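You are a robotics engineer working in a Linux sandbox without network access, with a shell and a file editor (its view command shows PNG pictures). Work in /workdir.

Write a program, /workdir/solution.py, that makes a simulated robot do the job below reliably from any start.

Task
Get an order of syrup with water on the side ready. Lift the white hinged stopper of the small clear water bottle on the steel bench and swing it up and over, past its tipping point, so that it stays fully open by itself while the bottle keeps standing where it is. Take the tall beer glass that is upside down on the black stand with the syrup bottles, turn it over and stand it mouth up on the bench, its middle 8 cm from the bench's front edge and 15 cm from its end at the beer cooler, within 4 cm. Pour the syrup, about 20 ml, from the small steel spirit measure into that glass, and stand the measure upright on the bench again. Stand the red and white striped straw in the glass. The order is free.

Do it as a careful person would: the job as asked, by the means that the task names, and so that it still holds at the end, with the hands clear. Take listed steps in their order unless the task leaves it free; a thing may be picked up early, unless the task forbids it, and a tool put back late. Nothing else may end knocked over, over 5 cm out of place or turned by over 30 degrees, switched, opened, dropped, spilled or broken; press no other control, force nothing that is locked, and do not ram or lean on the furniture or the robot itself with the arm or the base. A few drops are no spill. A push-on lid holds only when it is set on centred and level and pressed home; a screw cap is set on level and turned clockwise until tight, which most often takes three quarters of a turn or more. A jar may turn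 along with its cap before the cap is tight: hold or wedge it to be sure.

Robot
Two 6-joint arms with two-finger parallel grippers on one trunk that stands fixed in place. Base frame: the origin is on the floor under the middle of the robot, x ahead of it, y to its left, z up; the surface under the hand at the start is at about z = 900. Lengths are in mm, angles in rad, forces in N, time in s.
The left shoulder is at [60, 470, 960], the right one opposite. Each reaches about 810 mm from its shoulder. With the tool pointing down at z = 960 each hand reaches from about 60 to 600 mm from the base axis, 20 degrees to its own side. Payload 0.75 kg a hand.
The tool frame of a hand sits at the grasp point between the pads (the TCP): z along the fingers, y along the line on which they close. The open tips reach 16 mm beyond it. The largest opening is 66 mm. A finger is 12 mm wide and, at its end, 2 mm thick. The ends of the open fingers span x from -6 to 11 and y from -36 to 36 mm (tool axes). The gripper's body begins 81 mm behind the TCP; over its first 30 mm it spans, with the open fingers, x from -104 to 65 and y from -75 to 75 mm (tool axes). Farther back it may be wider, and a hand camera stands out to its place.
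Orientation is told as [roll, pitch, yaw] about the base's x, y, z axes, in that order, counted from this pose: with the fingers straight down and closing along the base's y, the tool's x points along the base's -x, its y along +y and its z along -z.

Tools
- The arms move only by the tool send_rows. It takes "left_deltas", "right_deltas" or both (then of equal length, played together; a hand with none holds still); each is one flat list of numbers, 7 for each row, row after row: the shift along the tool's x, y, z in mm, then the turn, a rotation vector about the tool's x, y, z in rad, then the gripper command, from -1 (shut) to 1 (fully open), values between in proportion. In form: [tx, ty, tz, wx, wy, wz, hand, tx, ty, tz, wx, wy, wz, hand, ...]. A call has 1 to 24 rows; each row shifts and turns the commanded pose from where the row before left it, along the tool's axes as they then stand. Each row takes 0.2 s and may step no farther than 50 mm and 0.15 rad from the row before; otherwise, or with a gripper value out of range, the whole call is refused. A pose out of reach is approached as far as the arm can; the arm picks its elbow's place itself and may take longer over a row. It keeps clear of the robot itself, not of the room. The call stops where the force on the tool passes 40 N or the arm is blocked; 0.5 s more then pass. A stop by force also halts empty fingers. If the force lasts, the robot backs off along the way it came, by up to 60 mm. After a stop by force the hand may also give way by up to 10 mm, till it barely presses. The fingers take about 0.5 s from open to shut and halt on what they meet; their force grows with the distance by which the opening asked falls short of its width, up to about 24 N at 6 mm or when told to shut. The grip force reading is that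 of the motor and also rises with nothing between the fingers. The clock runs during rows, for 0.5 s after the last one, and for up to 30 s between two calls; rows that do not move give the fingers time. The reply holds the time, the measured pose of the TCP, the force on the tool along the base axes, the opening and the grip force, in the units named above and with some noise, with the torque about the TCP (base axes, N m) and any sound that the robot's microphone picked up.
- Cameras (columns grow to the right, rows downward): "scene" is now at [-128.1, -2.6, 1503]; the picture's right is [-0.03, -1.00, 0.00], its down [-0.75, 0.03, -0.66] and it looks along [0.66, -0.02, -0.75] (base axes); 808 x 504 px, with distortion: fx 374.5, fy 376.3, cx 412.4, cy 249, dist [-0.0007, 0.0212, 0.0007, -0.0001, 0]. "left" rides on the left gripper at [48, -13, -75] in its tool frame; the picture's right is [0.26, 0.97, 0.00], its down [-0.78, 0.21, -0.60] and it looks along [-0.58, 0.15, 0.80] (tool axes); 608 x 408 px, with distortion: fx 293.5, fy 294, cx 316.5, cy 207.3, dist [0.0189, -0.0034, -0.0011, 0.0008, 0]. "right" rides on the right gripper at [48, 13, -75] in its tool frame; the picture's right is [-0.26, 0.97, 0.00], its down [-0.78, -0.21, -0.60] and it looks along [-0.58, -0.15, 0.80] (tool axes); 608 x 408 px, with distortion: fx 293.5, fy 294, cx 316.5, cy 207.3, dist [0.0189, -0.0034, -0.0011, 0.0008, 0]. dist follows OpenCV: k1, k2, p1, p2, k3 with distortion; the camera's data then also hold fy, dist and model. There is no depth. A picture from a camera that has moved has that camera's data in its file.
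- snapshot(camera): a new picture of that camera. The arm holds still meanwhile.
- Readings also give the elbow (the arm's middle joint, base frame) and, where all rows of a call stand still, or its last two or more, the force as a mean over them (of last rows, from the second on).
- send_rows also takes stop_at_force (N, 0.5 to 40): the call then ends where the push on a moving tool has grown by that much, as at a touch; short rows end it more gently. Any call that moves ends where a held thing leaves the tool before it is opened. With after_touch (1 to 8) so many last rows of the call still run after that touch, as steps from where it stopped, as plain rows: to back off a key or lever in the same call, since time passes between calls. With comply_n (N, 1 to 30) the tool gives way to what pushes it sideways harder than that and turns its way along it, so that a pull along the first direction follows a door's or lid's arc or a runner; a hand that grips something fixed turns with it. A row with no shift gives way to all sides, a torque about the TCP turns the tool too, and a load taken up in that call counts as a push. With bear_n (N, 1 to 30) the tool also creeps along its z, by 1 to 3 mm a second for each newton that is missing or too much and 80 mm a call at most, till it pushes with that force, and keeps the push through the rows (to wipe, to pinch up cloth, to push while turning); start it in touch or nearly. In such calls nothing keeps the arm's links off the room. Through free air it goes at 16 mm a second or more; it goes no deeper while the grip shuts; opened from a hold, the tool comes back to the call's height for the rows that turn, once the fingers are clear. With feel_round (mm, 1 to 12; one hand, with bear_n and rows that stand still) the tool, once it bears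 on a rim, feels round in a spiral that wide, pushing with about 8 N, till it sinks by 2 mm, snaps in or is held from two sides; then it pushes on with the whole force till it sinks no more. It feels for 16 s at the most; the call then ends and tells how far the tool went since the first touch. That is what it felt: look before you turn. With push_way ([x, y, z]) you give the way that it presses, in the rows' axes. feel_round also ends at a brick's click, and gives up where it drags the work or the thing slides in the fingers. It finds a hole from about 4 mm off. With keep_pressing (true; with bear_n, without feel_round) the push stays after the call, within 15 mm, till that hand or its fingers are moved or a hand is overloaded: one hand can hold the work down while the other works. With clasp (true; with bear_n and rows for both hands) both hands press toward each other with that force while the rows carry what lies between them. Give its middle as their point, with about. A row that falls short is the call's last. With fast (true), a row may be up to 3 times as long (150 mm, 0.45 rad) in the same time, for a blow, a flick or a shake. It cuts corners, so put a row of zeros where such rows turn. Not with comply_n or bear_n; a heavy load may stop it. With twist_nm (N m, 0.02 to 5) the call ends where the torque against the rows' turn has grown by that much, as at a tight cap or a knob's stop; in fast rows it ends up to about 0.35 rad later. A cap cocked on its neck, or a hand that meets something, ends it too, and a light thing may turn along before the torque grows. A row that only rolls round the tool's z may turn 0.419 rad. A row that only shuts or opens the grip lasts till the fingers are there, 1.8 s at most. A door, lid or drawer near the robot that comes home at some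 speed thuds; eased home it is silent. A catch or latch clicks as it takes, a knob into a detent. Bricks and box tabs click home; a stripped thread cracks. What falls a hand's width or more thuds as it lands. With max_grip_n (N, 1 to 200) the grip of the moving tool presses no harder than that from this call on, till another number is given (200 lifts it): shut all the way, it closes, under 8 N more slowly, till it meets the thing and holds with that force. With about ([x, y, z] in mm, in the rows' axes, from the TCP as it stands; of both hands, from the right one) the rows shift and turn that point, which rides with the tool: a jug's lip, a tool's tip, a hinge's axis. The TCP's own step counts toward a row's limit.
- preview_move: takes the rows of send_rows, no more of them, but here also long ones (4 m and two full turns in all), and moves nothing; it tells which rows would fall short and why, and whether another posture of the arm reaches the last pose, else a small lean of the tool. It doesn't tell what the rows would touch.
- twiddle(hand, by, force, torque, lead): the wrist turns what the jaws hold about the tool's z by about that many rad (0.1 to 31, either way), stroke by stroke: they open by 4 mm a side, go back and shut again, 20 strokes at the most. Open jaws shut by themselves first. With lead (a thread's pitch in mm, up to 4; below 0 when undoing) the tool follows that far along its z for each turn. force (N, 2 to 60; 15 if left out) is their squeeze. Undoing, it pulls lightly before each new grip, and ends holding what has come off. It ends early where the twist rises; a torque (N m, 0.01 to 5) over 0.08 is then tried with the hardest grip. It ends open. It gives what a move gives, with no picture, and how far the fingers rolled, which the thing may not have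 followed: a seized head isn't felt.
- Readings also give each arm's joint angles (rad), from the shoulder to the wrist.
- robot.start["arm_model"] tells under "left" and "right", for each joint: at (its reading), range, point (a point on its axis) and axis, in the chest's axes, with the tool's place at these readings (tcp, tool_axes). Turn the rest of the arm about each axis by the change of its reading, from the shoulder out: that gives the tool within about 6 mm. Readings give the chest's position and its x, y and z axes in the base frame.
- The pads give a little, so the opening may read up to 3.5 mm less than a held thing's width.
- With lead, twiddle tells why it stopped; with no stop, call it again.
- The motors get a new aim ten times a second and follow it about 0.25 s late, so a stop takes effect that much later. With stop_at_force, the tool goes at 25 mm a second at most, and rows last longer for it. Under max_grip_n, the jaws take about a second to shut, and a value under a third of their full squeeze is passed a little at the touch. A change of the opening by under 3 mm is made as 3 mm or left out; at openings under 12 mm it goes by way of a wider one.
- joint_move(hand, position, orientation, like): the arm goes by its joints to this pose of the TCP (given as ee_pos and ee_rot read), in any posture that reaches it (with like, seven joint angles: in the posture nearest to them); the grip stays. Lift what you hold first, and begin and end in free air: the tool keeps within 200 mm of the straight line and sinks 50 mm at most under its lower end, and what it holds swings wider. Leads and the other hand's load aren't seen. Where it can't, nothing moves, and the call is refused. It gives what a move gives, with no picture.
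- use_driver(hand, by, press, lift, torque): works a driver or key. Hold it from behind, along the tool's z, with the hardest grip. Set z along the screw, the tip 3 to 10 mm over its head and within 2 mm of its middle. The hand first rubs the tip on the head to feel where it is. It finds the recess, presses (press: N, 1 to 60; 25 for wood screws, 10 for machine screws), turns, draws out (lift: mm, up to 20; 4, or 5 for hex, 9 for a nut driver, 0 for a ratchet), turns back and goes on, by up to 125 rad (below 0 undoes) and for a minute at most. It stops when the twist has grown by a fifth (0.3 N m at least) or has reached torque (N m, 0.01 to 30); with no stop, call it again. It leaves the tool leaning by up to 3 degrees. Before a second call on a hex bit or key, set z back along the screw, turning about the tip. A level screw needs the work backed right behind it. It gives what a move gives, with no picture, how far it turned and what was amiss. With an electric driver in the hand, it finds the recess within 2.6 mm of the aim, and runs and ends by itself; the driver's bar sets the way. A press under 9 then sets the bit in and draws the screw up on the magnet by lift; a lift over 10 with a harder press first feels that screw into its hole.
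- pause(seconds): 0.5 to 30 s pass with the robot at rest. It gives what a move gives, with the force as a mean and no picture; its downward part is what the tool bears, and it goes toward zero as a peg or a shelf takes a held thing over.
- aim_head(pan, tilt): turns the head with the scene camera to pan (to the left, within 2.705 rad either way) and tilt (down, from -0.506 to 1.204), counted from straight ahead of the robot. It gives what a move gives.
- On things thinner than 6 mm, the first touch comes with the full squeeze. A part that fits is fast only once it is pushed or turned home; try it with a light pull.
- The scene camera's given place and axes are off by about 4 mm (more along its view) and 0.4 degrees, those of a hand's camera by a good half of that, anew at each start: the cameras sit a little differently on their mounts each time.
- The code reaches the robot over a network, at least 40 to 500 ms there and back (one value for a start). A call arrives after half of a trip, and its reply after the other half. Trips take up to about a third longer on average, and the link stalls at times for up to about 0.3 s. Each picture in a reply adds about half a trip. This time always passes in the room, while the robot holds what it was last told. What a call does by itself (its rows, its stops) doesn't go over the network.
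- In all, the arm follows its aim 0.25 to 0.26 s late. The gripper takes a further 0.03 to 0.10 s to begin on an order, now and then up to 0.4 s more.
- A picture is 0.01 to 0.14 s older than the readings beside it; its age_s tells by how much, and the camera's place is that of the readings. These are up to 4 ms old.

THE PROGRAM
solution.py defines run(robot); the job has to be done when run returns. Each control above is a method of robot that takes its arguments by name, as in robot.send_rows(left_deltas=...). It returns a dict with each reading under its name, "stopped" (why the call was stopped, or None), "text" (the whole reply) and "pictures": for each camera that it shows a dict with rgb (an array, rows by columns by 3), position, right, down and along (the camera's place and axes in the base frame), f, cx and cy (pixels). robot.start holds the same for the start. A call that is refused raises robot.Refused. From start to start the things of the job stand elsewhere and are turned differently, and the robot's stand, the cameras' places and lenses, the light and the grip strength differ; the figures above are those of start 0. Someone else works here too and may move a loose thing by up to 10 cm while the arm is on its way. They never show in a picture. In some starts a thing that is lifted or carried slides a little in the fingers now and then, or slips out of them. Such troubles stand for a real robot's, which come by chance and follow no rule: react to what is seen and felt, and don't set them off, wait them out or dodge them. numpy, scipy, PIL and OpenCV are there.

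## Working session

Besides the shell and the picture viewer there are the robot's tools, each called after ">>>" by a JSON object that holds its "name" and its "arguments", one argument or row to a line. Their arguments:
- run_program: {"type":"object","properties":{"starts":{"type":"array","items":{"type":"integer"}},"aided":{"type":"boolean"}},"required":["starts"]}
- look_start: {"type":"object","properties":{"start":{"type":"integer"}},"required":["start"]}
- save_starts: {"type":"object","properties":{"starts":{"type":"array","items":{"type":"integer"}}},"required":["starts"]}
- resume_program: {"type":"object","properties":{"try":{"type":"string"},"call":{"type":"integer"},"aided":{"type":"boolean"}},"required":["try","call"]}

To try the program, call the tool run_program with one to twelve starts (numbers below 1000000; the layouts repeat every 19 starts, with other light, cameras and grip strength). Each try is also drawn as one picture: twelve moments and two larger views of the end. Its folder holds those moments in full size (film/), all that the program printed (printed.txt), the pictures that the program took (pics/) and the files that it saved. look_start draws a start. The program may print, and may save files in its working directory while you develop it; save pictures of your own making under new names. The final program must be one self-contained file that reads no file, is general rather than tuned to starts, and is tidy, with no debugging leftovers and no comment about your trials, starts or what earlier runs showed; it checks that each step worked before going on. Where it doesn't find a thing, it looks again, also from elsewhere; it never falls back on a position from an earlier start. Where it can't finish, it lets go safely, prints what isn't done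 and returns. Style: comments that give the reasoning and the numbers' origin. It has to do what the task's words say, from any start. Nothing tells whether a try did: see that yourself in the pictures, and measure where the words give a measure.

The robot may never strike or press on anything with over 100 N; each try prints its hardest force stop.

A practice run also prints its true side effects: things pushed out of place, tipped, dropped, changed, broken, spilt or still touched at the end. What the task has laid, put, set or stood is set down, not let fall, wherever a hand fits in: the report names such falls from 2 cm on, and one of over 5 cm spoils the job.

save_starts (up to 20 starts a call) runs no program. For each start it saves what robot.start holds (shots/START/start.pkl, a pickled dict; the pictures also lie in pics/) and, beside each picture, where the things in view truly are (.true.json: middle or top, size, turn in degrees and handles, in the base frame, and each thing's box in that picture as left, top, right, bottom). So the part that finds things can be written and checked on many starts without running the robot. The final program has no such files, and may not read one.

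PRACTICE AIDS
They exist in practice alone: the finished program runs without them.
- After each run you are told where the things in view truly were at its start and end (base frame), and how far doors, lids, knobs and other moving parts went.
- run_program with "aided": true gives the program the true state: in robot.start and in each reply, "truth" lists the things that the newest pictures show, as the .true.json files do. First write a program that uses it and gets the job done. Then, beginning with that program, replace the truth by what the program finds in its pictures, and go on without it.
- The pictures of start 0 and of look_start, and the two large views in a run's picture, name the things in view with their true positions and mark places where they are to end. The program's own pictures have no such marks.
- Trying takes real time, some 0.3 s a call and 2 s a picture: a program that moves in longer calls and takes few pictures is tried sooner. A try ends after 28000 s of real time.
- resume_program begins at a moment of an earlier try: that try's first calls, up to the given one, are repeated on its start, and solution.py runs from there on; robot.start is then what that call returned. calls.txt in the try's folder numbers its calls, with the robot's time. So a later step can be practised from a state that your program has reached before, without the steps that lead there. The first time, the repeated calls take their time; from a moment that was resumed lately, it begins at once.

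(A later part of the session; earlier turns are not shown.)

```bash
cd /workdir/dev; cat parts/d_stopper.py parts/d_straw.py parts/e_room.py parts/e_room_eyes.py
```

```text
# The swing stopper, measured in close pictures: the hinge's height over the bench, and the
# distances from the hinge of the dome's centre and of the red seal.
HINGE_HEIGHT, DOME, SEAL, DOME_RADIUS = 209.0, 42.0, 39.3, 13.0
# One half of the shut stopper's wire, from the hinge: toward where it swings, aside, and up.
WIRE = np.array([(0, 20, 33), (0, 22, 0), (14, 18, -14), (30, 0, -24)], float)


def dome_scores(views, hinges, axes):
    """How well a white dome on a red seal shows in the direction of axes from the hinges."""
    angles = np.radians(np.arange(-90, 91, 15))[:, None]
    total = count = 0
    for view in views:
        centres = (hinges + DOME * axes)[:, None]
        sight = unit(centres - view.place)
        aside = unit(cross(sight, axes[:, None]))
        out = np.cos(angles) * cross(aside, sight) + np.sin(angles) * aside
        edge, seen = edge_support(view, centres + DOME_RADIUS * out, cross(sight, out), 0.7)
        lighter = view.sample(view.grey, centres + 10.5 * out) - view.sample(view.grey, centres + 15.5 * out)
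        near_side = np.cos(angles) * cross(aside, axes[:, None]) + np.sin(angles) * aside
        red = view.sample(redness(view), (hinges + SEAL * axes)[:, None] + 13.7 * near_side)
        total += ((edge + np.tanh(lighter / 0.3) + 2 * np.tanh(red / 0.25)) * seen).mean(1) / 4
        count += seen.mean(1)
    return total / np.maximum(count, 0.6 * min(len(views), 4))


def find_hinge(views, places, axis=UP):
    """The hinge among these places, for a stopper that points along axis, and the match's score."""
    return best_place(lambda hinges, _: dome_scores(views, hinges, axis + 0 * hinges), places)


def find_swing(views, hinge):
    """The level direction in which the stopper swings: its wire's lever points that way."""
    shares = np.linspace(0.1, 0.9, 9)[:, None, None]
    points = (WIRE[:-1] + shares * np.diff(WIRE, axis=0)).reshape(-1, 3)
    tangents = np.tile(unit(np.diff(WIRE, axis=0)), (9, 1))
    yaws, scores = np.arange(0, 360, 2.0), 0
    for side in (-1, 1):
        frames = np.array([[heading(yaw), side * heading(yaw + 90), UP] for yaw in yaws])
        for view in views:
            scores += edge_support(view, hinge + points @ frames, tangents @ frames, 1.0)[0].mean(1)
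    return heading(yaws[uniform_filter1d(scores, 5, mode="wrap").argmax()])


def swung(swing, angle):
    """The turn of the stopper at an opening angle in degrees."""
    return turn(cross(UP, swing) * np.radians(angle))


def find_opening(views, hinge, swing):
    """The stopper's opening angle, its hinge and the match's score. The bottle may have crept a little."""
    angles = np.arange(-10, 140, 2.0)
    axes = np.array([swung(swing, angle) @ UP for angle in angles])
    hinges = hinge + level_grid(-9, 10, -6, 7, 1.5, 0.0).reshape(-1, 3)
    # Near the shut position a shift looks like a turn, so the smaller shift is preferred.
    scores = np.array([dome_scores(views, place + 0 * axes, axes) - 0.003 * np.linalg.norm(place - hinge)
                       for place in hinges])
    i, j = np.unravel_index(scores.argmax(), scores.shape)
    return angles[j], hinges[i], scores[i, j]


def find_stopper(views, places, hinge, swing, opening):
    """The same for a bottle that may have been moved to any of these places, shut or as open as before."""
    found = [(angle, *find_hinge(views, places, swung(swing, angle) @ UP)) for angle in {0.0, opening}]
    unmoved = find_opening(views, hinge, swing)
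    if unmoved[0] >= 30:  # short of that, its wire pulls it shut
        found.append(unmoved)
    return max(found, key=lambda match: match[2] + 0.05 * (match is unmoved))



def redness(view):
    """Red and blue beyond green, as a share of the picture's brightness. Warm light doesn't count."""
    if "red" not in view.fields:
        rgb, free = cv2.GaussianBlur(view.rgb.astype(np.float32) + 1, (0, 0), 0.6), view.free > 0
        rgb /= np.median(rgb[free] / rgb[free][:, 1:2], axis=0)  # the colour cast
        view.fields["red"] = rgb @ np.float32([1, -2, 1]) / np.percentile(rgb[free][:, 1], 70).astype(np.float32)
    return view.fields["red"]


def pinkness(ridge, red):
    """From 0 to 1. The stripes blur to a ridge of 0.05 (in glare) to 0.3; plain red has 0.8 and more."""
    return np.clip(np.tanh(ridge / 0.06), 0, 1) * np.clip(4 - 5 * red, 0, 1)


def straw_scores(views, middles, ways):
    """How much of each of these straight straws shows as a thin pink line (0 to 1)."""
    points = middles[:, None] + np.arange(-97.5, 98, 3)[:, None] * ways[:, None]
    total = count = 0
    for view in views:
        aside = unit(cross(middles - view.place, ways))[:, None]
        # Three steps along are one stripe; three steps across are the straw's width.
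        red = [uniform_filter1d(view.sample(redness(view), points + k * aside), 3) for k in (-8, -2, 0, 2, 8)]
        seen, middle = view.sample(view.free, points), sum(red[1:4]) / 3
        total += pinkness(middle - np.maximum(red[0], red[4]), middle) * seen
        count += seen
    # A stretch that no picture shows counts a little against a guess.
    return (total / np.maximum(count, 1)).mean(1) / (0.3 + 0.7 * (count > 0).mean(1))


def fit_straw(views, place, starts, steps):
    """Refines the best of the starts; place turns a list of such values into middles and ways."""
    starts = np.array(starts, float)
    first = starts[straw_scores(views, *place(starts)).argmax()]
    best, score = climb(lambda values: straw_scores(views, *place(values[None]))[0], first, steps)
    middles, ways = place(best[None])
    return middles[0], ways[0], score


def find_lying_straw(views, corner):
    """The middle and direction of the straw on the bench (it may overhang), and the match's score."""
    grid = level_grid(corner[0] - 100, corner[0] + 390, corner[1] - 900, corner[1] + 40, 2.0, TOP + STRAW.radii[0])
    pink = 0
    for view in views:
        red = cv2.GaussianBlur(view.sample(redness(view), grid), (0, 0), 1.0)
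        pink += pinkness(red - cv2.morphologyEx(red, cv2.MORPH_OPEN, np.ones((9, 9))), red) * view.sample(view.free, grid)
    starts = []
    for yaw in np.arange(0, 180, 1.5):
        reach = np.rint(49 * heading(yaw)[1::-1]).astype(int)
        line = cv2.line(np.zeros((99, 99), np.float32), (49 - reach).tolist(), (49 + reach).tolist(), 1.0)
        match = cv2.filter2D(pink, -1, line, borderType=cv2.BORDER_CONSTANT)[50:-50, 50:-50]
        starts.append([*grid[50:-50, 50:-50][np.unravel_index(match.argmax(), match.shape)][:2], yaw])

    def place(values):
        middles = np.clip(values[:, :2], [corner[0], -np.inf], [np.inf, corner[1]])  # or it would have fallen
        return np.c_[middles, np.full(len(values), TOP + STRAW.radii[0])], np.array([heading(y) for y in values[:, 2]])

    return fit_straw(views, place, starts, [3, 3, 1])


def find_standing_straw(views, glass):
    """The middle and direction of a straw that stands in the glass, and the match's score."""
    def place(values):  # where it meets the floor and where it passes the mouth
        feet, tops = (v / np.maximum(1, np.linalg.norm(v, axis=1, keepdims=True) / reach)
                      for v, reach in ((values[:, :2], 21), (values[:, 2:], 26)))
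        ways = unit(np.c_[tops - feet, np.full(len(values), GLASS.height - GLASS_FLOOR)])
        return glass + np.c_[feet, np.full(len(values), GLASS_FLOOR)] + STRAW.height / 2 * ways, ways

    feet = [(0, 0)] + [radius * heading(yaw)[:2] for radius in (10, 19) for yaw in range(0, 360, 30)]
    return fit_straw(views, place, [(*foot, *23 * heading(yaw)[:2]) for foot in feet for yaw in range(0, 360, 10)], [3] * 4)


def find_held_straw(views, foot, axis, tool):
    """The foot and axis near these of a straw between the pads, and the match's score."""
    def place(values):  # its slide along and across itself, and its turn about the tool's y
        axes = np.array([turn(np.radians(angle) * tool[:, 1]) @ axis for angle in values[:, 2]])
        grips = foot + STRAW.grip * axis + values[:, :1] * axes + values[:, 1:2] * cross(tool[:, 1], axes)
        return grips - (STRAW.grip - STRAW.height / 2) * axes, axes

    starts = [(along, across, angle) for along in (-15, 0, 15) for across in range(-12, 13, 3) for angle in range(-45, 46)]
    middle, axis, score = fit_straw(views, place, starts, [5, 2, 1])
    return middle - STRAW.height / 2 * axis, axis, score


def syrup_shade(view, glass):
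    """How much darker the bottom of the glass is than the bench around it, on a log scale."""
    ring = np.array([heading(yaw) for yaw in range(0, 360, 10)])
    pool = glass + (GLASS_FLOOR + 8) * UP + np.arange(3, 16, 3)[:, None, None] * ring
    return np.median(view.sample(view.grey, glass + 40 * ring[None])) - np.median(view.sample(view.grey, pool))


# --- Keeping clear -------------------------------------------------------------------------

# Space that the arms stay out of, measured in pictures from the bench's front corner at the
# cooler: boxes as (x range, y range, z range), and round things as (x, y, radius, height).
BOXES = {
    "bench": ((0, 720), (-1500, 0), (-900, 0)),
    "stand": ((228, 720), (82, 580), (-900, 0)),
    "hoses": ((-60, 230), (130, 580), (-900, -36)),
    "cooler": ((237, 720), (197, 580), (0, 900)),
    "drip tray": ((82, 255), (220, 490), (20, 78)),
    "taps": ((110, 255), (255, 480), (300, 600)),
    "syrup bottles": ((360, 720), (100, 185), (0, 322)),
    "card reader": ((280, 480), (-150, -55), (0, 62)),
    "back row": ((400, 720), (-1500, -60), (0, 260)),
    "utensils": ((255, 400), (-1500, -480), (0, 35)),
}
POSTS = {
    "syrup bottle": (356, 141, 39, 322),
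    "tumbler on the tray": (136, 311, 45, 175),
    "first tumbler": (330, -220, 43, 100),
    "second tumbler": (330, -320, 43, 100),
    "third tumbler": (330, -420, 43, 100),
}
TRUNK = ((-400, 170), (-700, 700), (0, 840))  # the robot's platform, in the base frame


class Room:
    """Boxes, upright cylinders and the lying straw; the arms keep clear of them and of each other."""

    def __init__(self, corner, arms):
        self.arms, self.posts, self.straw = arms, {}, None
        self.boxes = {name: np.array(box, float) + corner[:, None] for name, box in BOXES.items()}
        self.boxes["trunk"] = np.array(TRUNK, float)
        for name, (x, y, radius, height) in POSTS.items():
            self.put(name, corner + [x, y, 0], radius, height)

    def put(self, name, place, radius, top, bottom=0.0):
        self.posts[name] = place[:2], radius, TOP + bottom, TOP + top

    def having(self, *post):
        """The room as it would be with a round thing there."""
        room = copy.copy(self)
        room.posts = dict(self.posts)
        room.put(*post)
        return room

    def gaps(self, arm, path, gap, skip=(), **options):
        """Each obstacle's least distance from the arm and its load along a path of joints."""
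        balls = np.vstack([arm.balls(joints, gap, **options) for joints in path])
        centres, radii, gaps = balls[:, :3], balls[:, 3], {}
        skip = (*skip, arm.thing.name) if arm.thing else skip
        for name, box in self.boxes.items():
            if name not in skip:
                gaps[name] = outside(np.maximum(box[:, 0] - centres, centres - box[:, 1]), radii)
        for name, (place, radius, bottom, top) in self.posts.items():
            if name not in skip:
                across = np.linalg.norm(centres[:, :2] - place, axis=1) - radius
                gaps[name] = outside(np.c_[across, np.maximum(bottom - centres[:, 2], centres[:, 2] - top)], radii)
        if self.straw and "straw" not in skip:  # 10 in radius, or it would pass between the balls
            middle, way = self.straw
            nearest = middle + np.clip((centres - middle) @ way, -STRAW.height / 2, STRAW.height / 2)[:, None] * way
            gaps["straw"] = float(np.min(np.linalg.norm(centres - nearest, axis=1) - radii)) - 10
        for other in self.arms.values():
            if other is not arm and "other arm" not in skip:
                hull = other.hull()
                gaps["other arm"] = float(np.min(cdist(centres, hull[:, :3]) - hull[:, 3] - radii[:, None]))
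        return gaps

    def clearance(self, *arguments, **options):
        return min(self.gaps(*arguments, **options).values())

    def _is_free(self, arm, start, goal, needs):
        count = int(np.max(np.abs(goal - start) / [0.04, 0.04, 0.05, 0.1, 0.08, 0.15])) + 2
        path = start + (goal - start) * np.linspace(0, 1, count)[:, None]
        return all(gap >= needs[name] for first in range(min(4, count))
                   for name, gap in self.gaps(arm, path[first::4], arm.gap).items())

    def travel(self, arm, goal):
        """Takes the arm to these joints, by way of one or two other postures if it has to."""
        start, dice, ways = arm.joints, np.random.default_rng(0), [[goal]]
        for spread in np.linspace(0.1, 1.0, 400):
            detour = np.array([0, -0.5, -0.3, 0, 0, 0]) * spread  # back and up is where the room is free
            shares = [[0.5], [0.0], [1.0], [0.0, 1.0], [0.2, 0.8]][dice.integers(5)]
            ways.append([start + (goal - start) * share + detour
                         + spread * dice.normal(0, [0.3, 0.3, 0.4, 0.5, 0.5, 0.4]) for share in shares] + [goal])
        ends = self.gaps(arm, [start, goal], arm.gap)
        # 30 mm covers the arm's trailing at speed; less has to do where the way's ends have less.
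        for most in (30.0, 12.0):
            needs = {name: min(most, gap - 0.15 * abs(gap) - 1) for name, gap in ends.items()}
            for way in ways:
                if arm.slack(way) > 0.005 and all(abs(joints[0]) < 2 for joints in way) and all(
                        self._is_free(arm, a, b, needs) for a, b in zip([start] + way, way)):
                    print('      travel', arm.side, len(way), most, 'need %.0f' % min(needs.values()))  #D
                    for joints in way:
                        arm.swing(joints)
                    return
        raise Trouble(f"the {arm.side} arm has no clear way")

    def rate(self, arm, poses, gap, skip=(), near=None, **options):
        """How well the arm passes straight through poses, and its joints on the way.

        The merit is the clearance in mm, up to 30, less something for a nearly straight wrist and
        for a joint that has no range left for corrections. Without near, both bends are tried.
        """
        dense = poses[:1]
        for start, goal in zip(poses, poses[1:]):
            count = int(max(np.linalg.norm(goal[0] - start[0]) / 20, np.linalg.norm(turn_of(goal[1] @ start[1].T)) / 0.2))
            dense += between(start, goal, np.linspace(0, 1, count + 2)[1:])
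        best = -np.inf, None
        for first in arm.postures(*poses[0]) if near is None else [near]:
            path = arm.track(dense, first)
            if path:
                bends = np.array(path)[:, 4]
                merit = min(30.0, self.clearance(arm, path, gap, skip, **options))
                merit -= 40 * max(0.0, 0.4 - np.abs(bends).min()) + 2 * (bends[0] < 0)
                merit -= 150 * max(0.0, 0.12 - arm.slack(path))
                best = max(best, (merit, path), key=lambda pair: pair[0])
        return best


def outside(excess, radii):
    """The least signed distance of balls from a shape, given their excess along its axes."""
    return float(np.min(np.linalg.norm(np.maximum(excess, 0), axis=1) + np.minimum(excess.max(1), 0) - radii))


class Eyes:
    """Takes pictures, places their cameras and marks what the robot itself hides in them."""

    def __init__(self, robot, arms):
        self.robot, self.arms, self.calibration = robot, arms, None

    def take(self, name):
        view = View(name, self.robot.snapshot(camera=name)["pictures"][name])
        if name != "scene":
            # The arm may have crept since its last reading; the picture's own data are newer.
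            arm, tool = self.arms[name], view.told_axes @ self.arms[name].mount_axes.T
            view.joints = arm.ideal.solve(view.told_place - tool @ arm.mount_place, tool, arm.reading)
            if view.joints is not None:
                arm.reading = view.joints
            view.joints = arm.reading
        if self.calibration:
            self.calibration.correct(view)
        # To a hand's camera the other arm is mostly behind what it looks at, so it isn't marked.
        for arm in self.arms.values() if name == "scene" else [self.arms[name]]:
            tcp, tool, joints, _ = arm.chain(arm.joints)
            for side in (-1, 1):
                view.hide(tcp + finger_points(arm.gap, side) @ tool.T)
            if name == "scene":
                view.hide(tcp + HAND_POINTS @ tool.T)
                cube = block_points([(-40, 40)] * 3)  # the links are up to 80 thick
                for a, b in zip([joints[1], joints[2], joints[4]], [joints[2], joints[4], tcp - 140 * tool[:, 2]]):
                    view.hide(np.vstack([a + cube, b + cube]))
        return view
```

```bash
cd /workdir/dev; cat parts/f_job.py parts/g_stopper.py parts/h_glass.py
```

```text
# --- The job -------------------------------------------------------------------------------

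# Poses for calibrating, as (place from the bench's corner, yaw, down, roll): they all show the
# bare front of the bench, and between them every joint swings by a radian or so.
SURVEY = {
    "left": [((-80, -20, 210), -70, 40, -75), ((130, -30, 260), -100, 40, -105), ((100, -110, 200), -100, 40, -15),
             ((0, -150, 220), -50, 75, 60), ((-10, -120, 230), -20, 80, 0), ((-70, -180, 230), -40, 20, 165)],
    "right": [((20, -730, 170), 40, 30, -135), ((130, -560, 260), 100, 20, 105), ((60, -520, 200), 30, 85, 0),
              ((-20, -460, 220), -20, 50, 0), ((-60, -420, 170), 40, 40, -75)],
}
# Where an idle hand waits: clear of the work, with its camera overlooking it.
LOOKOUT = {"left": ((60, -10, 280), -70, 68, 0), "right": ((-5, -460, 245), 68, 48, 0)}
# Further places to look down on while something doesn't show.
SEARCH = [("left", (130, -130, 60)), ("right", (110, -400, 40)), ("left", (220, -220, 60))]
BOTTLE = ("bottle", "neck", "stopper")
# Scores from which a match counts as a sighting: between what the things score and their look-alikes.
SIGHTED = {"stopper": 0.42, "measure": 0.3, "glass": 0.27, "straw": 0.4}
MOVED = 14.0  # a thing that is this far from where it was expected has been moved; less is corrected


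def pick_best(options, need, what):
    """Of options that begin with their merit, the best without it."""
    merit, *rest = max(options, key=lambda option: option[0], default=(-np.inf,))
    print('   plan', what, 'merit %.1f' % merit)  #D
    if merit < need:
        raise Trouble(f"there is no clear way to {what}")
    return rest


class Job:
    """The arms, the cameras and the room, and what is known of the things."""

    def __init__(self, robot):
        self.robot = robot
        self.arms = {side: Arm(robot, side) for side in ("left", "right")}
        self.left, self.right = self.arms["left"], self.arms["right"]
        self.eyes = Eyes(robot, self.arms)
        self.corner = self.room = None
        self.hinge, self.swing, self.opening = None, None, 0.0  # the stopper; its opening is in degrees
        self.measure = self.glass = self.straw = None  # the feet of the first two; the straw's middle and direction
        self.glass_taken = self.glass_up = self.poured = self.syrup_in = self.straw_in = False
        self.unseen = set(SIGHTED)

    def survey(self):
        """Finds the bench, and calibrates the arms and the cameras on it."""
        for pan, tilt in ((0.1, 0.8), (0.0, 0.9), (0.2, 0.7)):
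            self.robot.aim_head(pan=pan, tilt=tilt)
            views = self.look("scene")
            self.corner = find_corner(views[0])
            if self.corner is not None:
                break
        else:
            raise Trouble("the bench's corner doesn't show")
        self.map_room(views, 15)  # a margin for what isn't calibrated yet
        self.eyes.calibration = calibration = Calibration(self.arms, views[0], self.corner)
        for side, arm in self.arms.items():
            arm.jump(arm.joints)
            for shift in ((0, 0, 0), (-20, -25, -15)):
                for place, *angles in SURVEY[side]:
                    postures = [j for j in arm.postures(self.corner + place + shift, aim(*angles)) if j[4] > 0.3]
                    if postures and self.room.clearance(arm, postures[:1], FULL_GAP) > 10:
                        self.room.travel(arm, postures[0])
                        views += self.look(side)
                        calibration.add(views[-1])
                if calibration.count(side) >= 4:
                    break
            else:
                raise Trouble(f"the {side} hand's pictures don't match the bench")
        corner = find_corner(views[0])
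        self.corner = self.corner if corner is None else corner
        self.map_room([calibration.correct(view) for view in views], 0)

    def map_room(self, views, margin):
        self.room = Room(self.corner, self.arms)
        self.hinge, score = find_hinge(views, self.bench_places(HINGE_HEIGHT))
        self.swing = find_swing(views, self.hinge)
        self.measure = MEASURE.find(views, self.bench_places())[0]
        self.glass = GLASS.find(views[:1], self.stand_places(), -UP)[0]
        print('map', self.corner, self.hinge, round(score, 2), self.swing, self.measure, self.glass)  #D
        self.mark(margin)

    def mark(self, margin=0):
        """Enters the loose things in the room. The bottle's sizes are measured in pictures."""
        self.room.put("bottle", self.hinge, 35 + margin, 165)
        self.room.put("neck", self.hinge, 24 + margin, 266)
        dome = self.hinge + DOME * swung(self.swing, self.opening) @ UP
        self.room.put("stopper", dome, 20, dome[2] - TOP + 20, dome[2] - TOP - 20)
        self.room.put("measure", self.measure, 21 + margin, MEASURE.height)
        self.room.put("glass", self.glass, *((45, 215) if self.straw_in else (30 + margin, GLASS.height)))
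        self.room.straw = self.straw

    def bench_places(self, height=0.0):
        return self.corner + level_grid(10, 380, -650, -10, 3.0, height).reshape(-1, 3)

    def stand_places(self):
        """The free part of the black stand, at the height of the upturned glass's foot."""
        return self.corner + level_grid(235, 340, 85, 190, 3.0, GLASS.height).reshape(-1, 3)

    def glass_places(self):
        """Where the glass can stand: not in the bottle, which looks like it, nor among the tumblers."""
        places = self.bench_places()
        return places[(places[:, 0] < self.corner[0] + 260) & (np.linalg.norm((places - self.hinge)[:, :2], axis=1) > 55)]

    def look(self, *cameras):
        return [self.eyes.take(name) for name in cameras]

    def reach(self, arm, place, tool):
        merit, path = self.room.rate(arm, [(place, tool)], arm.gap)
        if merit < 3:
            raise Trouble(f"the {arm.side} arm can't get to {np.round(place)}")
        if np.abs(path[0] - arm.joints).max() > 0.05:
            self.room.travel(arm, path[0])

    def point_camera(self, arm, target, distance, yaws, tilts):
        """Brings a hand's camera to look at a place. Tilts are pairs of down and roll."""
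        options = []
        for rank, yaw in enumerate(yaws):
            for down, roll in tilts:
                tool = aim(yaw, down, roll)
                # The picture is clear of the fingers 18 degrees off their direction.
                place = target - tool @ (arm.mount_place + distance * unit(np.array([-0.33, 0.0, 1.0])))
                merit, path = self.room.rate(arm, [(place, tool)], arm.gap)
                if path:
                    options.append((merit - 2 * rank - np.abs(path[0] - arm.joints).max(), path[0]))
        self.room.travel(arm, *pick_best(options, 5, f"look at {np.round(target)}"))

    def park(self):
        for arm in (self.left, self.right, self.left):  # one may be in the other's way at first
            with suppress(Trouble):
                place, *angles = LOOKOUT[arm.side]
                self.reach(arm, self.corner + place, aim(*angles))

    def inspect(self):
        """Finds out how everything stands, with the hands clear of it."""
        self.park()
        views = self.look("scene", "left", "right")
        self.locate(views)
        for side, place in SEARCH:
            if self.unseen:
                arm, target = self.arms[side], self.corner + place
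                with suppress(Trouble):
                    self.point_camera(arm, target, 260, yaw_of(target - arm.model_points[1]) + np.array([0, 25, -25]),
                                      [(75, 0), (40, 180)])
                    views += self.look(side)
                    self.locate(views)
                self.park()

    def locate(self, views):
        """Finds the things in these pictures. One that doesn't show keeps its place as an obstacle."""
        self.unseen = set()

        def sighted(name, score):
            print('   see', name, round(score, 2))  #D
            if score < SIGHTED[name]:
                self.unseen.add(name)
            return name not in self.unseen

        opening, hinge, score = find_stopper(views, self.bench_places(HINGE_HEIGHT), self.hinge, self.swing, self.opening)
        if sighted("stopper", score):
            if opening == 0 and np.linalg.norm(hinge - self.hinge) > MOVED:
                self.swing = find_swing(views, hinge)
            self.opening, self.hinge = opening, hinge
        foot, score = MEASURE.find(views, self.bench_places())
        if sighted("measure", score):
            self.measure = foot
        if self.glass_taken:
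            foot, score = GLASS.find(views, self.glass_places())
            self.glass_up = sighted("glass", score)
            self.glass = foot if self.glass_up else self.glass
        self.syrup_in = self.glass_up and syrup_shade(views[0], self.glass) > 0.4
        self.straw_in = self.glass_up and find_standing_straw(views, self.glass)[2] >= SIGHTED["straw"]
        middle, way, score = find_lying_straw(views, self.corner)
        self.straw = (middle, way) if not self.straw_in and sighted("straw", score) else None
        print('   state', self.opening, self.hinge, self.swing, self.measure, self.glass, self.glass_up, self.straw, self.straw_in, self.syrup_in, self.unseen)  #D
        if self.glass_up: print('   shade %.2f standing straw %.2f' % (syrup_shade(views[0], self.glass), find_standing_straw(views, self.glass)[2]))  #D
        self.mark()

    def check_bottle(self, views):
        hinge, score = find_hinge(views, around(self.hinge, 120), swung(self.swing, self.opening) @ UP)
        print('   hinge', hinge - self.hinge, round(score, 2))  #D
        if score < SIGHTED["stopper"] or np.linalg.norm(hinge - self.hinge) > MOVED:
            raise Trouble("the bottle isn't where it was")
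        self.hinge = hinge

    def check_glass(self, views):
        """A hand hides part of the glass now, so another place has to fit clearly better to count."""
        foot, score = GLASS.find(views, self.glass_places())
        print('   check glass', foot - self.glass, round(score, 2), round(GLASS.find(views, around(self.glass, 3))[1], 2))  #D
        if np.linalg.norm(foot - self.glass) > 8 and score > GLASS.find(views, around(self.glass, 3))[1] + 0.04:
            raise Trouble("the glass isn't where it was")

    def regard(self, arm):
        """Sees how the held thing lies in the fingers; tells whether it has slid since the last time."""
        view, = self.look(arm.side)
        foot, axis = arm.foot, arm.axis
        arm.hold(arm.thing, *arm.thing.in_hand(view, *arm.held(), arm.pose()[1]))
        return np.linalg.norm(arm.foot - foot) > 4 or angle_between(arm.axis, axis) > 4


def pick_up(job, arm, thing, foot, axis, tool):
    """Takes a standing thing from where the hand waits before it, and lifts it a little."""
    arm.set_gap(thing.opening)
    arm.go(*back(thing.grasp(foot, axis, tool), 55), speed=50)
    seen = thing.spot(job.look(arm.side)[0], foot, axis)
    if np.linalg.norm(seen - foot) > MOVED:
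        raise Trouble(f"the {thing.name} isn't where it was")
    grasp = thing.grasp(seen, axis, tool)
    arm.line(*back(grasp, 25), 35)
    arm.go(*grasp, speed=25, within=2.5)
    arm.take(thing, seen, axis)
    print('   took', thing.name, arm.gap, tool.T @ (arm.pose()[0] - grasp[0]))  #D
    arm.line(*raised(arm.pose(), 25), 40)


def withdrawn(pose):
    """Where the open fingers are clear of what they held; never downward, where the robot's platform is."""
    place, tool = back(pose, 70)
    return np.r_[place[:2], max(place[2], pose[0][2] + 10)], tool


def standing_ways(job, arm, place, yaw, drop, lean):
    """Ways to hold the thing so high over this place, as (merit, poses to pass, the last pose)."""
    room, now, tool = job.room, arm.pose(), level(yaw, arm.axis, lean)
    pose = place + drop * UP - tool @ arm.foot, tool
    for height in (30, 180):  # between the other things, or over the glass
        over = raised(pose, height)
        way = [raised(now, max(0.0, over[0][2] - now[0][2])), over, raised(pose, 30)]
        merit, path = room.rate(arm, [now, *way, pose], arm.gap, ("bench",), arm.joints)
        if merit > 0 and room.gaps(arm, path[-1:], FULL_GAP, load=NO_LOAD)["bench"] > 4:
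            leaving = room.rate(arm, [pose, withdrawn(pose)], FULL_GAP, ("bench",), path[-1], load=NO_LOAD)[0]
            yield min(merit, leaving) - height / 90 - angle_between(now[1][:, 1], tool[:, 1]) / 30, way, pose


def plan_standing(job, arm, places, yaws):
    """The way to stand the held thing at one of the places, the earlier the better.

    If it has slid so far that the hand would meet the bench first, it has to lean a little, which
    raises the wrist, or even to drop the last bit.
    """
    options = [(-np.inf,)]
    for drop, lean in ((0, 0), (2, -7), (10, -7), (18, -7), (30, -7)):
        for rank, place in enumerate(places):
            options += [(merit - rank / 2, way, pose, drop)
                        for yaw in yaws for merit, way, pose in standing_ways(job, arm, place, yaw, drop, lean)]
            best = max(option[0] for option in options)
            if best >= 14:
                break
        if best >= -2:
            break
    return pick_best(options, -2, f"stand the {arm.thing.name} on the bench")


def put_down(job, arm, places, yaws):
    """Stands the held thing on the bench and draws the hand back; returns where it stands."""
    job.regard(arm)
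    for tries_left in range(4, -1, -1):
        way, last, drop = plan_standing(job, arm, places, yaws)
        print('   stand at', last[0] + last[1] @ arm.foot - job.corner, yaw_of(last[1][:, 2]))  #D
        for pose in way:
            if np.linalg.norm(pose[0] - arm.pose()[0]) > 8:
                arm.line(*pose, 80)
        if job.regard(arm) and tries_left:
            continue
        felt = arm.touch_down(*last, 20)
        job.regard(arm)
        foot, axis = arm.held()
        print('   down', felt, foot - job.corner, angle_between(axis, UP))  #D
        # It would topple from 20 degrees on; the foot's height shows no better than to 10.
        if felt and angle_between(axis, UP) < 10 and foot[2] < TOP + drop + 10 or not tries_left:
            break
        arm.line(*raised(arm.pose(), 30), 40)
    arm.release()
    arm.line(*withdrawn(arm.pose()), 60)
    return np.r_[foot[:2], TOP]


# --- The stopper ---------------------------------------------------------------------------

FULLY_OPEN = 125.0  # degrees; there it rests against the neck


def pushing_pose(job, angle, slant):
    """The shut right fingers lie across the back of the dome, which is at this opening angle.

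    They come along the hinge from the right, or slanted from the front where the reach is short.
    The TCP is 19 behind the dome's axis (13 for the dome, 6 for the finger) and at its height,
    and the tips reach 10 past its middle.
    """
    frame, tool = swung(job.swing, angle), aim(yaw_of(job.swing) - 90 - slant, 0, 180)
    return job.hinge + frame @ (51 * UP - 19 * job.swing - 6 * tool[:, 2]), frame @ tool


def holding_pose(job, slant):
    """The left fingers hold the neck 22 under the hinge, clear of the stopper's first 70 degrees."""
    tool = aim(yaw_of(job.swing) + 90 + slant, 5)
    return job.hinge - 22 * UP - 3 * tool[:, 2], tool


def open_stopper(job):
    """The wire's snap takes 5 N, which would tip the bottle, so the left hand holds it till then."""
    left, right, room = job.left, job.right, job.room
    first, shut = job.opening - 25, job.opening < 45
    options = []
    for slant in (0, 10, 20, 30):
        poses = [pushing_pose(job, angle, slant) for angle in np.linspace(first, FULLY_OPEN + 10, 9)]
        merit, path = room.rate(right, [back(poses[0], 70)] + poses + [back(poses[-1], 70)], 0, BOTTLE + ("other arm",))
        if path:  # a nearly straight elbow trails and sags more
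            options.append((merit - slant / 5 - 30 * max(0.0, 0.8 - np.min(path, 0)[2]), slant, path[0]))
    slant, pusher = pick_best(options, 0, "push the stopper")
    if shut:
        options = []
        for hold_slant in (25, 15, 35, 5, 45):
            hold = holding_pose(job, hold_slant)
            merit, path = room.rate(left, [back(hold, 80), hold], FULL_GAP, BOTTLE + ("other arm",))
            options.append((merit - abs(hold_slant - 25) / 5, hold_slant, path))
        hold_slant, path = pick_best(options, 0, "hold the bottle")
        room.travel(left, path[0])
    room.travel(right, pusher)
    job.check_bottle(job.look("scene", "right"))
    if shut:
        left.go(*back(holding_pose(job, hold_slant), 50))
        job.check_bottle(job.look("scene", "right"))
        left.go(*holding_pose(job, hold_slant), speed=40)
        if not 38 < left.set_gap(0, 15, 5) < 52:  # the neck is 45 thick there
            raise Trouble(f"the fingers shut to {left.gap} mm, so not on the bottle's neck")
    right.set_gap(0)
    right.go(*back(pushing_pose(job, first, slant), 40))
    right.line(*pushing_pose(job, first, slant), 40)
    angle = first + 15
    right.line(*pushing_pose(job, angle, slant), 25)
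    if shut:
        right.sweep([pushing_pose(job, a, slant) for a in angle + (55 - angle) * ease(24)], learn=0)
        left.release()
        left.line(*back(holding_pose(job, hold_slant), 80), 50)
        angle = 55
    right.sweep([pushing_pose(job, a, slant) for a in angle + (FULLY_OPEN + 4 - angle) * ease(24)], learn=0)
    clear = pushing_pose(job, FULLY_OPEN - 13, slant)
    right.line(*clear, 25)
    right.line(*back(clear, 80), 60)
    right.release()
    job.opening = FULLY_OPEN


# --- The glass -----------------------------------------------------------------------------

GLASS_GOAL = np.array([80.0, -150.0, 0.0])  # from the bench's corner
GLASS_AT_EDGE = [(x, y, 0) for x in (50, 35) for y in (-150, -90, -210)]
FLIP = np.array([-10.0, -30.0, 205.0])      # where there is room to turn it over, above the measure's height


def take_from_stand(job):
    """Takes the glass with the camera underneath, so that this is on top once the glass is turned."""
    arm, room = job.left, job.room
    for yaw, down in ((50, 35), (35, 50), (65, 25)):
        tool = aim(yaw, down)
        with suppress(Trouble):
            job.reach(arm, job.corner + [278, 161, 120] - 110 * tool[:, 2], tool)  # the free part of the stand
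        foot, score = GLASS.find(job.look("left"), job.stand_places(), -UP)
        print('   first look', foot - job.glass, round(score, 2))  #D
        if score >= 0.38:  # from so near, it scores about 0.55
            break
    else:
        raise Trouble("the glass doesn't show on the stand")
    job.glass = foot
    job.mark()
    options = []
    for yaw in range(10, 66, 5):
        grasp = GLASS.grasp(foot, -UP, aim(yaw, -4))  # 4 degrees up suit the wrist once it is turned
        merit, path = room.rate(arm, [back(grasp, 90), grasp, raised(grasp, 25), raised(back(grasp, 110), 65)],
                                GLASS.opening, ("glass",))
        options.append((merit, grasp[1], path))
    tool, path = pick_best(options, -2, "take the glass")
    print('   glass yaw', yaw_of(tool[:, 2]))  #D
    room.travel(arm, path[0])
    job.glass_taken = True
    pick_up(job, arm, GLASS, foot, -UP, tool)
    arm.line(*raised(back(arm.pose(), 110), 40), 100)
    # The wrist keeps its bend on the way out; the half turn is then a roll in free air.
    path = room.rate(arm, [(job.corner + FLIP, aim(10, 0))], arm.gap, near=arm.joints)[1]
    if path:
        room.travel(arm, path[0])
    job.reach(arm, job.corner + FLIP, aim(10, 0, 180))


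def take_from_bench(job):
    arm, options = job.left, []
    for yaw in range(-75, 31, 15):
        grasp = GLASS.grasp(job.glass, UP, aim(yaw, 4, 180))
        merit, path = job.room.rate(arm, [back(grasp, 90), grasp, raised(grasp, 30)], GLASS.opening, ("glass",))
        options.append((merit - abs(yaw) / 30, grasp[1], path))
    tool, path = pick_best(options, 0, "take the glass")
    job.room.travel(arm, path[0])
    pick_up(job, arm, GLASS, job.glass, UP, tool)


def put_glass(job, places):
    """If it has slid in the fingers, it may first have to stand at the edge, which the hand can overhang."""
    job.glass = put_down(job, job.left, [*places, *job.corner + GLASS_AT_EDGE], range(-60, 46, 15))
    job.glass_up = True
    job.mark()


def stand_glass(job):
    if not job.poured and "measure" not in job.unseen:
        make_room(job)
    if job.glass_up:
        take_from_bench(job)
    else:
        take_from_stand(job)
    # If the straw or the measure is in the way, part of the 4 cm that are allowed is used.
    put_glass(job, [job.corner + GLASS_GOAL + reach * heading(yaw)
                    for reach in (0, 15, 28) for yaw in (range(0, 360, 45) if reach else [0])])
```

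```bash
cd /workdir/dev; cat parts/i_syrup.py parts/j_straw.py parts/k_run.py; cat build.py logger.py
```

```text
# --- The syrup -----------------------------------------------------------------------------

MEASURE_PITCH = 33.0  # much flatter, and the hand's camera would touch the bench
# Free places for the measure, from the bench's corner. At the last two the hand overhangs an
# edge, so they will do even when the measure has slid and the hand must lie flat.
MEASURE_PLACES = [(185, -85, 0), (150, -60, 0), (215, -70, 0), (60, -50, 0), (170, -42, 0), (40, -60, 0)]


def measure_grasps(room, arm, foot):
    """Ways to take the measure and lift it over the glass, as (merit, tool axes, joints before it)."""
    options, skip = [(0.0, None, None)], ("measure", "bench", "other arm")
    for yaw in range(-120, 61, 10):
        grasp = MEASURE.grasp(foot, UP, aim(yaw, MEASURE_PITCH))
        merit, path = room.rate(arm, [back(grasp, 75), grasp], MEASURE.opening, skip)
        if merit > 0:
            lift = room.rate(arm, [grasp, raised(grasp, 175)], 25, skip, path[-1])[0]
            options.append((min(merit, lift), grasp[1], path[0]))
    return options


def freedom(job, measure, glass):
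    """The clearance with which the hand could take the measure, with it and the glass at these places."""
    room = job.room.having("glass", glass, 32, GLASS.height)
    return max(option[0] for option in measure_grasps(room, job.left, measure))


def take_measure(job):
    tool, joints = pick_best(measure_grasps(job.room, job.left, job.measure), 3, "take the measure")
    job.room.travel(job.left, joints)
    if np.linalg.norm(MEASURE.spot(job.look("left")[0], job.measure, UP) - job.measure) > MOVED:
        raise Trouble("the measure isn't where it was")
    pick_up(job, job.left, MEASURE, job.measure, UP, tool)


def put_measure(job, places=None):
    """Unless told where, it goes back to its place if the hand has room there."""
    places = places or [job.measure, *job.corner + MEASURE_PLACES]
    yaw = yaw_of(job.left.pose(job.left.trail[0])[1][:, 2])
    job.measure = put_down(job, job.left, places, [yaw, *range(-100, 21, 20)])
    job.mark()


def make_room(job):
    """Moves the measure if the hand couldn't get at it once the glass stands in its place."""
    goal = job.corner + GLASS_GOAL
    now = freedom(job, job.measure, goal)
    print('   freedom', now)  #D
    if now < 14:
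        places = [place for place in job.corner + MEASURE_PLACES if freedom(job, place, goal) >= 14]
        if places:
            take_measure(job)
            put_measure(job, places)


def clear_glass(job):
    """Stands the glass aside, where someone has put the measure too close to it."""
    places = [job.corner + [x, y, 0] for x in (50, 110) for y in (-50, -240, -300, -380, -450)]
    places = [place for place in places if freedom(job, job.measure, place) >= 6]
    if not places:
        raise Trouble("there is no clear way to take the measure")
    take_from_bench(job)
    put_glass(job, places)


def pouring_poses(job, yaw, side, tilts):
    """The hand's poses at these tilts, for pouring at side degrees from the fingers' direction.

    The lip stays 8 short of the glass's middle, and sinks as soon as the measure's foot and the
    fingers have swung clear of the rim.
    """
    way, upright = heading(yaw + side), level(yaw, job.left.axis)
    lip = job.left.foot + upright.T @ (MEASURE.height * UP + MEASURE.radii[-1] * way)
    poses = []
    for tilt in tilts:
        tool = turn(cross(UP, way) * np.radians(tilt)) @ upright
        height = GLASS.height + np.interp(tilt, [0, 15, 30, 45, 65], [113, 108, 68, 38, 20])
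        poses.append((job.glass + height * UP - 8 * way - tool @ lip, tool))
    return poses


def bring_over_glass(job):
    """Carries the measure upright to where the pouring begins; returns yaw and side for it."""
    arm, now, options = job.left, job.left.pose(), []
    for yaw, side in ((-10, 45), (-30, 45), (-50, 45), (10, 45), (-50, -45), (-70, -45), (-90, -45)):
        poses = pouring_poses(job, yaw, side, range(0, 121, 15))
        lifted = raised(now, max(0.0, poses[0][0][2] - now[0][2]))
        merit, _ = job.room.rate(arm, [now, lifted] + poses, arm.gap, ("bench",), arm.joints, load=NO_LOAD)
        options.append((merit - angle_between(poses[0][1][:, 1], now[1][:, 1]) / 40, yaw, side, lifted, poses[0]))
    yaw, side, lifted, over = pick_best(options, 0, "pour")
    print('   pour', yaw, side)  #D
    arm.line(*lifted, 70)
    arm.go(*over, speed=80, within=2)
    return yaw, side


def pour_syrup(job):
    arm = job.left
    if freedom(job, job.measure, job.glass) < 6:
        clear_glass(job)
    take_measure(job)
    job.regard(arm)
    for _ in range(5):
        yaw, side = bring_over_glass(job)
        job.check_glass(job.look("scene", "right"))
        if job.regard(arm):
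            continue
        poses = pouring_poses(job, yaw, side, [0, *35 * ease(14)])  # the syrup is still short of the lip there
        arm.sweep(poses)
        if not job.regard(arm):
            break
        arm.sweep(poses[::-1])
    else:
        raise Trouble("the measure keeps sliding in the fingers")
    arm.sweep(pouring_poses(job, yaw, side, 35 + 80 * ease(36)))
    arm.sweep(pouring_poses(job, yaw, side, [115] * 15))  # 3 s for it to drain
    job.poured = True
    arm.sweep(pouring_poses(job, yaw, side, 115 - 115 * ease(30)))
    put_measure(job)


# --- The straw -----------------------------------------------------------------------------

STRAW_FORCE = 8.0  # more would crush the paper
STRAW_DEPTH = GLASS.height - GLASS_FLOOR - 5  # it is let go 5 over the glass's floor


def inserting_poses(job, foot, axis, yaw, depths):
    """The hand's poses for the straw's foot at these depths under the rim; foot and axis are in tool axes.

    The straw passes through the middle of the mouth. It enters at a slant, which spares the arm
    60 of its reach, and straightens so that its foot stays within 9 of the glass's axis.
    """
    poses = []
    for depth in depths:
        slant = min(np.radians(20), np.arctan2(9, depth))
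        tool = level(yaw, axis, np.degrees(slant))
        tip = job.glass + (GLASS.height - depth) * UP + max(depth, 0) * np.tan(slant) * heading(yaw)
        poses.append((tip - tool @ foot, tool))
    return poses


def insertion(job, arm, foot, axis):
    """The best heading for putting the straw in, as (merit, yaw, joints over the glass)."""
    options = [(-np.inf, None, None)]
    for yaw in yaw_of(job.glass - arm.model_points[1]) + np.array([-25, -15, -35, 15, 25, 35]):
        poses = inserting_poses(job, foot, axis, yaw, [-35, 0, 25, 60, 100, STRAW_DEPTH])
        merit, path = job.room.rate(arm, poses + [back(poses[-1], 60)], STRAW.opening, ("other arm",), load=NO_LOAD)
        if path:  # a nearly straight elbow trails and sags more
            options.append((merit - 30 * max(0.0, 0.9 - np.min(path, 0)[2]), yaw, path[0]))
    return max(options, key=lambda option: option[0])


def straw_grasp(middle, axis, lean):
    """The pose with the fingertips on the bench, astride the straw near the end that axis points to."""
    return STRAW.grasp(middle - STRAW.height / 2 * axis, axis, aim(yaw_of(-axis), 90 - lean))


def take_straw(job):
    """Takes it by one end, with whichever hand has the most room for that and for putting it in."""
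    (middle, way), options = job.straw, []
    for arm in (job.right, job.left):
        for lean in (0, 15, -15):
            place, tool = straw_grasp(middle, way, lean)
            later = insertion(job, arm, tool.T @ (middle - STRAW.height / 2 * way - place), tool.T @ way)[0]
            for axis in (way, -way):
                grasp = straw_grasp(middle, axis, lean)
                merit, path = job.room.rate(arm, [raised(grasp, 60), grasp], STRAW.opening,
                                            ("bench", "straw", "other arm"))
                options.append((min(merit, later + 8) - abs(lean) / 5, arm, axis, lean, path))
    arm, axis, lean, path = pick_best(options, 0, "take the straw")
    print('   straw plan', arm.side, axis, lean)  #D
    arm.set_gap(STRAW.opening)
    job.room.travel(arm, path[0])
    arm.line(*raised(straw_grasp(middle, axis, lean), 20), 50)
    seen, way, score = find_lying_straw(job.look("scene", arm.side), job.corner)
    print('   straw again', seen - middle, way, round(score, 2))  #D
    way *= np.sign(way @ axis)
    if score < SIGHTED["straw"] or np.linalg.norm(seen - middle) > MOVED or angle_between(way, axis) > 10:
        raise Trouble("the straw isn't where it was")
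    grasp = straw_grasp(seen, way, lean)
    if grasp[0][0] > job.corner[0] + 5 and grasp[0][1] < job.corner[1] - 5:
        arm.touch_down(*grasp, 8)
    else:  # the end overhangs; only the fingertips meet, so any deeper the straw would be squeezed out
        arm.touch_down(*raised(grasp, -2), 0)
    for _ in range(5):  # the light grip can't drag the tips over the bench, so the hand eases off till they shut
        if arm.set_gap(0, STRAW_FORCE, 5) <= STRAW.gaps[1]:
            break
        arm.line(*raised(arm.pose(), 0.7), 10, learn=0)
    arm.take(STRAW, seen - STRAW.height / 2 * way, way, STRAW_FORCE)
    arm.line(*raised(arm.pose(), 60), 60)
    return arm


def watch_straw(arm, views):
    """Sees from the side how the straw lies in the fingers; tells whether it has slid."""
    before = arm.foot
    foot, axis, score = find_held_straw(views, *arm.held(), arm.pose()[1])
    print('   watch', foot - arm.held()[0], angle_between(axis, arm.held()[1]), round(score, 2), arm.robot.T.get('paper straw', {}).get('centre'))  #D
    if score >= SIGHTED["straw"]:
        arm.hold(STRAW, foot, axis)
    return np.linalg.norm(arm.foot - before) > 10


def stand_straw(job):
    """The holding hand hides the straw from its own camera and the scene's, so the other hand watches."""
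    arm = take_straw(job)
    watcher, side = (job.left, -1) if arm is job.right else (job.right, 1)
    yaw, joints = pick_best([insertion(job, arm, arm.foot, arm.axis)], -5, "put the straw in")
    job.room.travel(arm, joints)
    with suppress(Trouble):  # its lookout shows the straw too, only less squarely
        job.point_camera(watcher, job.glass + 190 * UP, 290, yaw + side * np.array([90, 70, 110, 50]), [(15, 180), (50, 0)])
    for _ in range(5):
        views = job.look(watcher.side, "scene")
        slid = watch_straw(arm, views[:1])
        job.check_glass(views)
        arm.go(*inserting_poses(job, arm.foot, arm.axis, yaw, [-20])[0], speed=40, within=2)
        if slid:
            continue
        poses = inserting_poses(job, arm.foot, arm.axis, yaw, -20 + (STRAW_DEPTH + 20) * ease(28))
        arm.sweep(poses)
        watch_straw(arm, job.look(watcher.side))
        if np.linalg.norm((arm.held()[0] - job.glass)[:2]) < GLASS.radii[0]:
            break
        arm.sweep(poses[::-1])
    else:
        raise Trouble("the straw doesn't go into the glass")
    arm.release(STRAW.opening)
    arm.line(*back(arm.pose(), 60), 50)
    arm.release()
    job.straw_in = True


# --- The whole order -----------------------------------------------------------------------

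TRIES = 5


def put_back(job, arm):
    """Takes the held thing back the way it came, higher by as much as it has slid down."""
    if arm.thing is not STRAW:
        job.regard(arm)
    tcp, tool = arm.pose(arm.trail[0])
    higher = max(0.0, (arm.origin - tcp - tool @ arm.foot)[2])
    for joints in arm.trail[:0:-1]:
        if np.linalg.norm(arm.pose(joints)[0] - tcp) > 15:
            over = arm.solve(*raised(arm.pose(joints), higher), joints)
            arm.swing(joints if over is None else over)
    arm.touch_down(tcp + higher * UP, tool, 20)


def let_go(job, arm):
    """Puts down what the hand holds, and draws the hand out from among the things."""
    with suppress(Trouble):
        if arm.thing is MEASURE:
            put_measure(job)
        elif arm.thing is GLASS and arm.held()[1][2] > 0.5:
            put_glass(job, [])
    if arm.thing:
        put_back(job, arm)
    if arm.gap > 1.5:  # shut fingers may lie against the stopper, and are opened only once they are out
        arm.release(min(arm.gap + 30, FULL_GAP))
    if job.room.clearance(arm, [arm.joints], arm.gap) < 25:
        with suppress(Trouble):
            arm.line(*back(arm.pose(), 70), 50)
    arm.release()


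def to_do(job):
    """What isn't so yet, each with the step that can bring it about as things stand, if there is one."""
    stopper, measure, straw = (name not in job.unseen for name in ("stopper", "measure", "straw"))
    # 32 of the 40 allowed leave 8 for errors in the corner and the glass. The stopper shows to 3 degrees.
    placed = job.glass_up and np.linalg.norm(job.glass - job.corner - GLASS_GOAL) < 32
    goals = [("the bottle's stopper is fully open", stopper and job.opening >= FULLY_OPEN - 7, stopper and open_stopper),
             ("the glass stands mouth up in its place", placed, stand_glass),
             ("the syrup is in the glass", job.poured and job.syrup_in,
              job.glass_up and measure and not job.straw_in and pour_syrup),
             ("the measure stands upright on the bench", measure, None),
             ("the straw stands in the glass", job.straw_in, job.glass_up and straw and stand_straw)]
    return [(goal, step) for goal, met, step in goals if not met]


def run(robot):
    """Looks, does the first thing that is still to be done, and looks again.

    So each step is checked before the next, and what someone has moved meanwhile is put right.
    """
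    robot = _Log(robot)  #D
    job = Job(robot)
    tries = Counter()
    try:
        job.survey()
        while True:
            robot.tag = 'inspect'  #D
            job.inspect()
            _save(job)  #D
            steps = [step for _, step in to_do(job) if step and tries[step] < TRIES]
            if not steps:
                break
            tries[steps[0]] += 1
            robot.tag = steps[0].__name__; print('STEP', robot.tag, robot.last['time_s'])  #D
            try:
                steps[0](job)
            except (Trouble, robot.Refused) as trouble:
                print(f"Breaking off {steps[0].__name__}: {trouble}.")
                for arm in job.arms.values():
                    let_go(job, arm)
            job.mark()
    except (Trouble, robot.Refused) as trouble:
        print(f"Giving up: {trouble}.")
    missing = [goal for goal, _ in to_do(job)]
    print("Not done: " + "; ".join(missing) + "." if missing else "The order is ready.")
# usage: build.py [--final] [dev-tail.py ...]  -> writes /workdir/solution.py
import glob,sys
args=sys.argv[1:]
src=''.join(open(f).read() for f in sorted(glob.glob('/workdir/dev/parts/*.py')))
if '--final' in args:
    args.remove('--final'); src=''.join(l for l in src.splitlines(True) if not l.rstrip().endswith('#D'))
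for f in args: src+='\n\n'+open(f).read()
open('/workdir/solution.py','w').write(src)
compile(src,'solution','exec'); print(len(src.splitlines()),'lines')
# ---- development only: logs every call, saves and loads states ----
import pickle as _pk, time, sys
np.set_printoptions(precision=2, suppress=True, linewidth=200)
_print = print
def print(*a, **k):
    with open('dbg.txt', 'a') as f: _print(*a, file=f)
    if str(a[0]).startswith(('Break', 'Giving', 'Not done', 'The order')): _print(*a)
class _Log:
    def __init__(s, robot, calls=0):
        s._r = robot; s.Refused = robot.Refused; s.start = robot.start; s.tag = ''; s.calls = calls; s.T = {}; s.last = None
        s._add('start', {}, robot.start)
    def _add(s, name, kw, r):
        e = dict(name=name, kw=kw, tag=s.tag, r={k: v for k, v in r.items() if k != 'text' or name in ('preview_move',) or r.get('stopped')})
        if 'pictures' in r:
            e['r']['pictures'] = {c: {k: v for k, v in p.items() if k != 'rgb'} for c, p in r['pictures'].items()}
        for t in r.get('truth', []): s.T[t['name']] = t
        if 'left_force' in r: s.last = r
        with open('log.pkl', 'ab') as f: _pk.dump(e, f)
    def __getattr__(s, name):
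        def call(**kw):
            r = getattr(s._r, name)(**kw); s.calls += 1; s._add(name, kw, r); return r
        return call
class _P(_pk.Pickler):
    def persistent_id(s, o):
        if isinstance(o, type) and globals().get(o.__name__) is o and o.__module__ == __name__: return o.__name__
        if isinstance(o, _Log): return 'robot'
def _save(job):
    with open('state_%d.pkl' % job.robot.calls, 'wb') as f: _P(f).dump((job, job.robot.T))
    print('saved at call', job.robot.calls)
def _load(robot, path):
    class U(_pk.Unpickler):
        def persistent_load(s, name): return robot if name == 'robot' else globals()[name]
    job, T = U(open(path, 'rb')).load(); robot.T = {**T, **robot.T}
    return job
def _resume(robot, calls, path):
    robot = _Log(robot, calls); job = _load(robot, '/workdir/runs/' + path); robot.tag = 'resumed'
    r = robot.pause(seconds=0.5)
    for arm in job.arms.values():
        arm.read(r); arm.command = arm._command_for(arm.joints)
    return job
```

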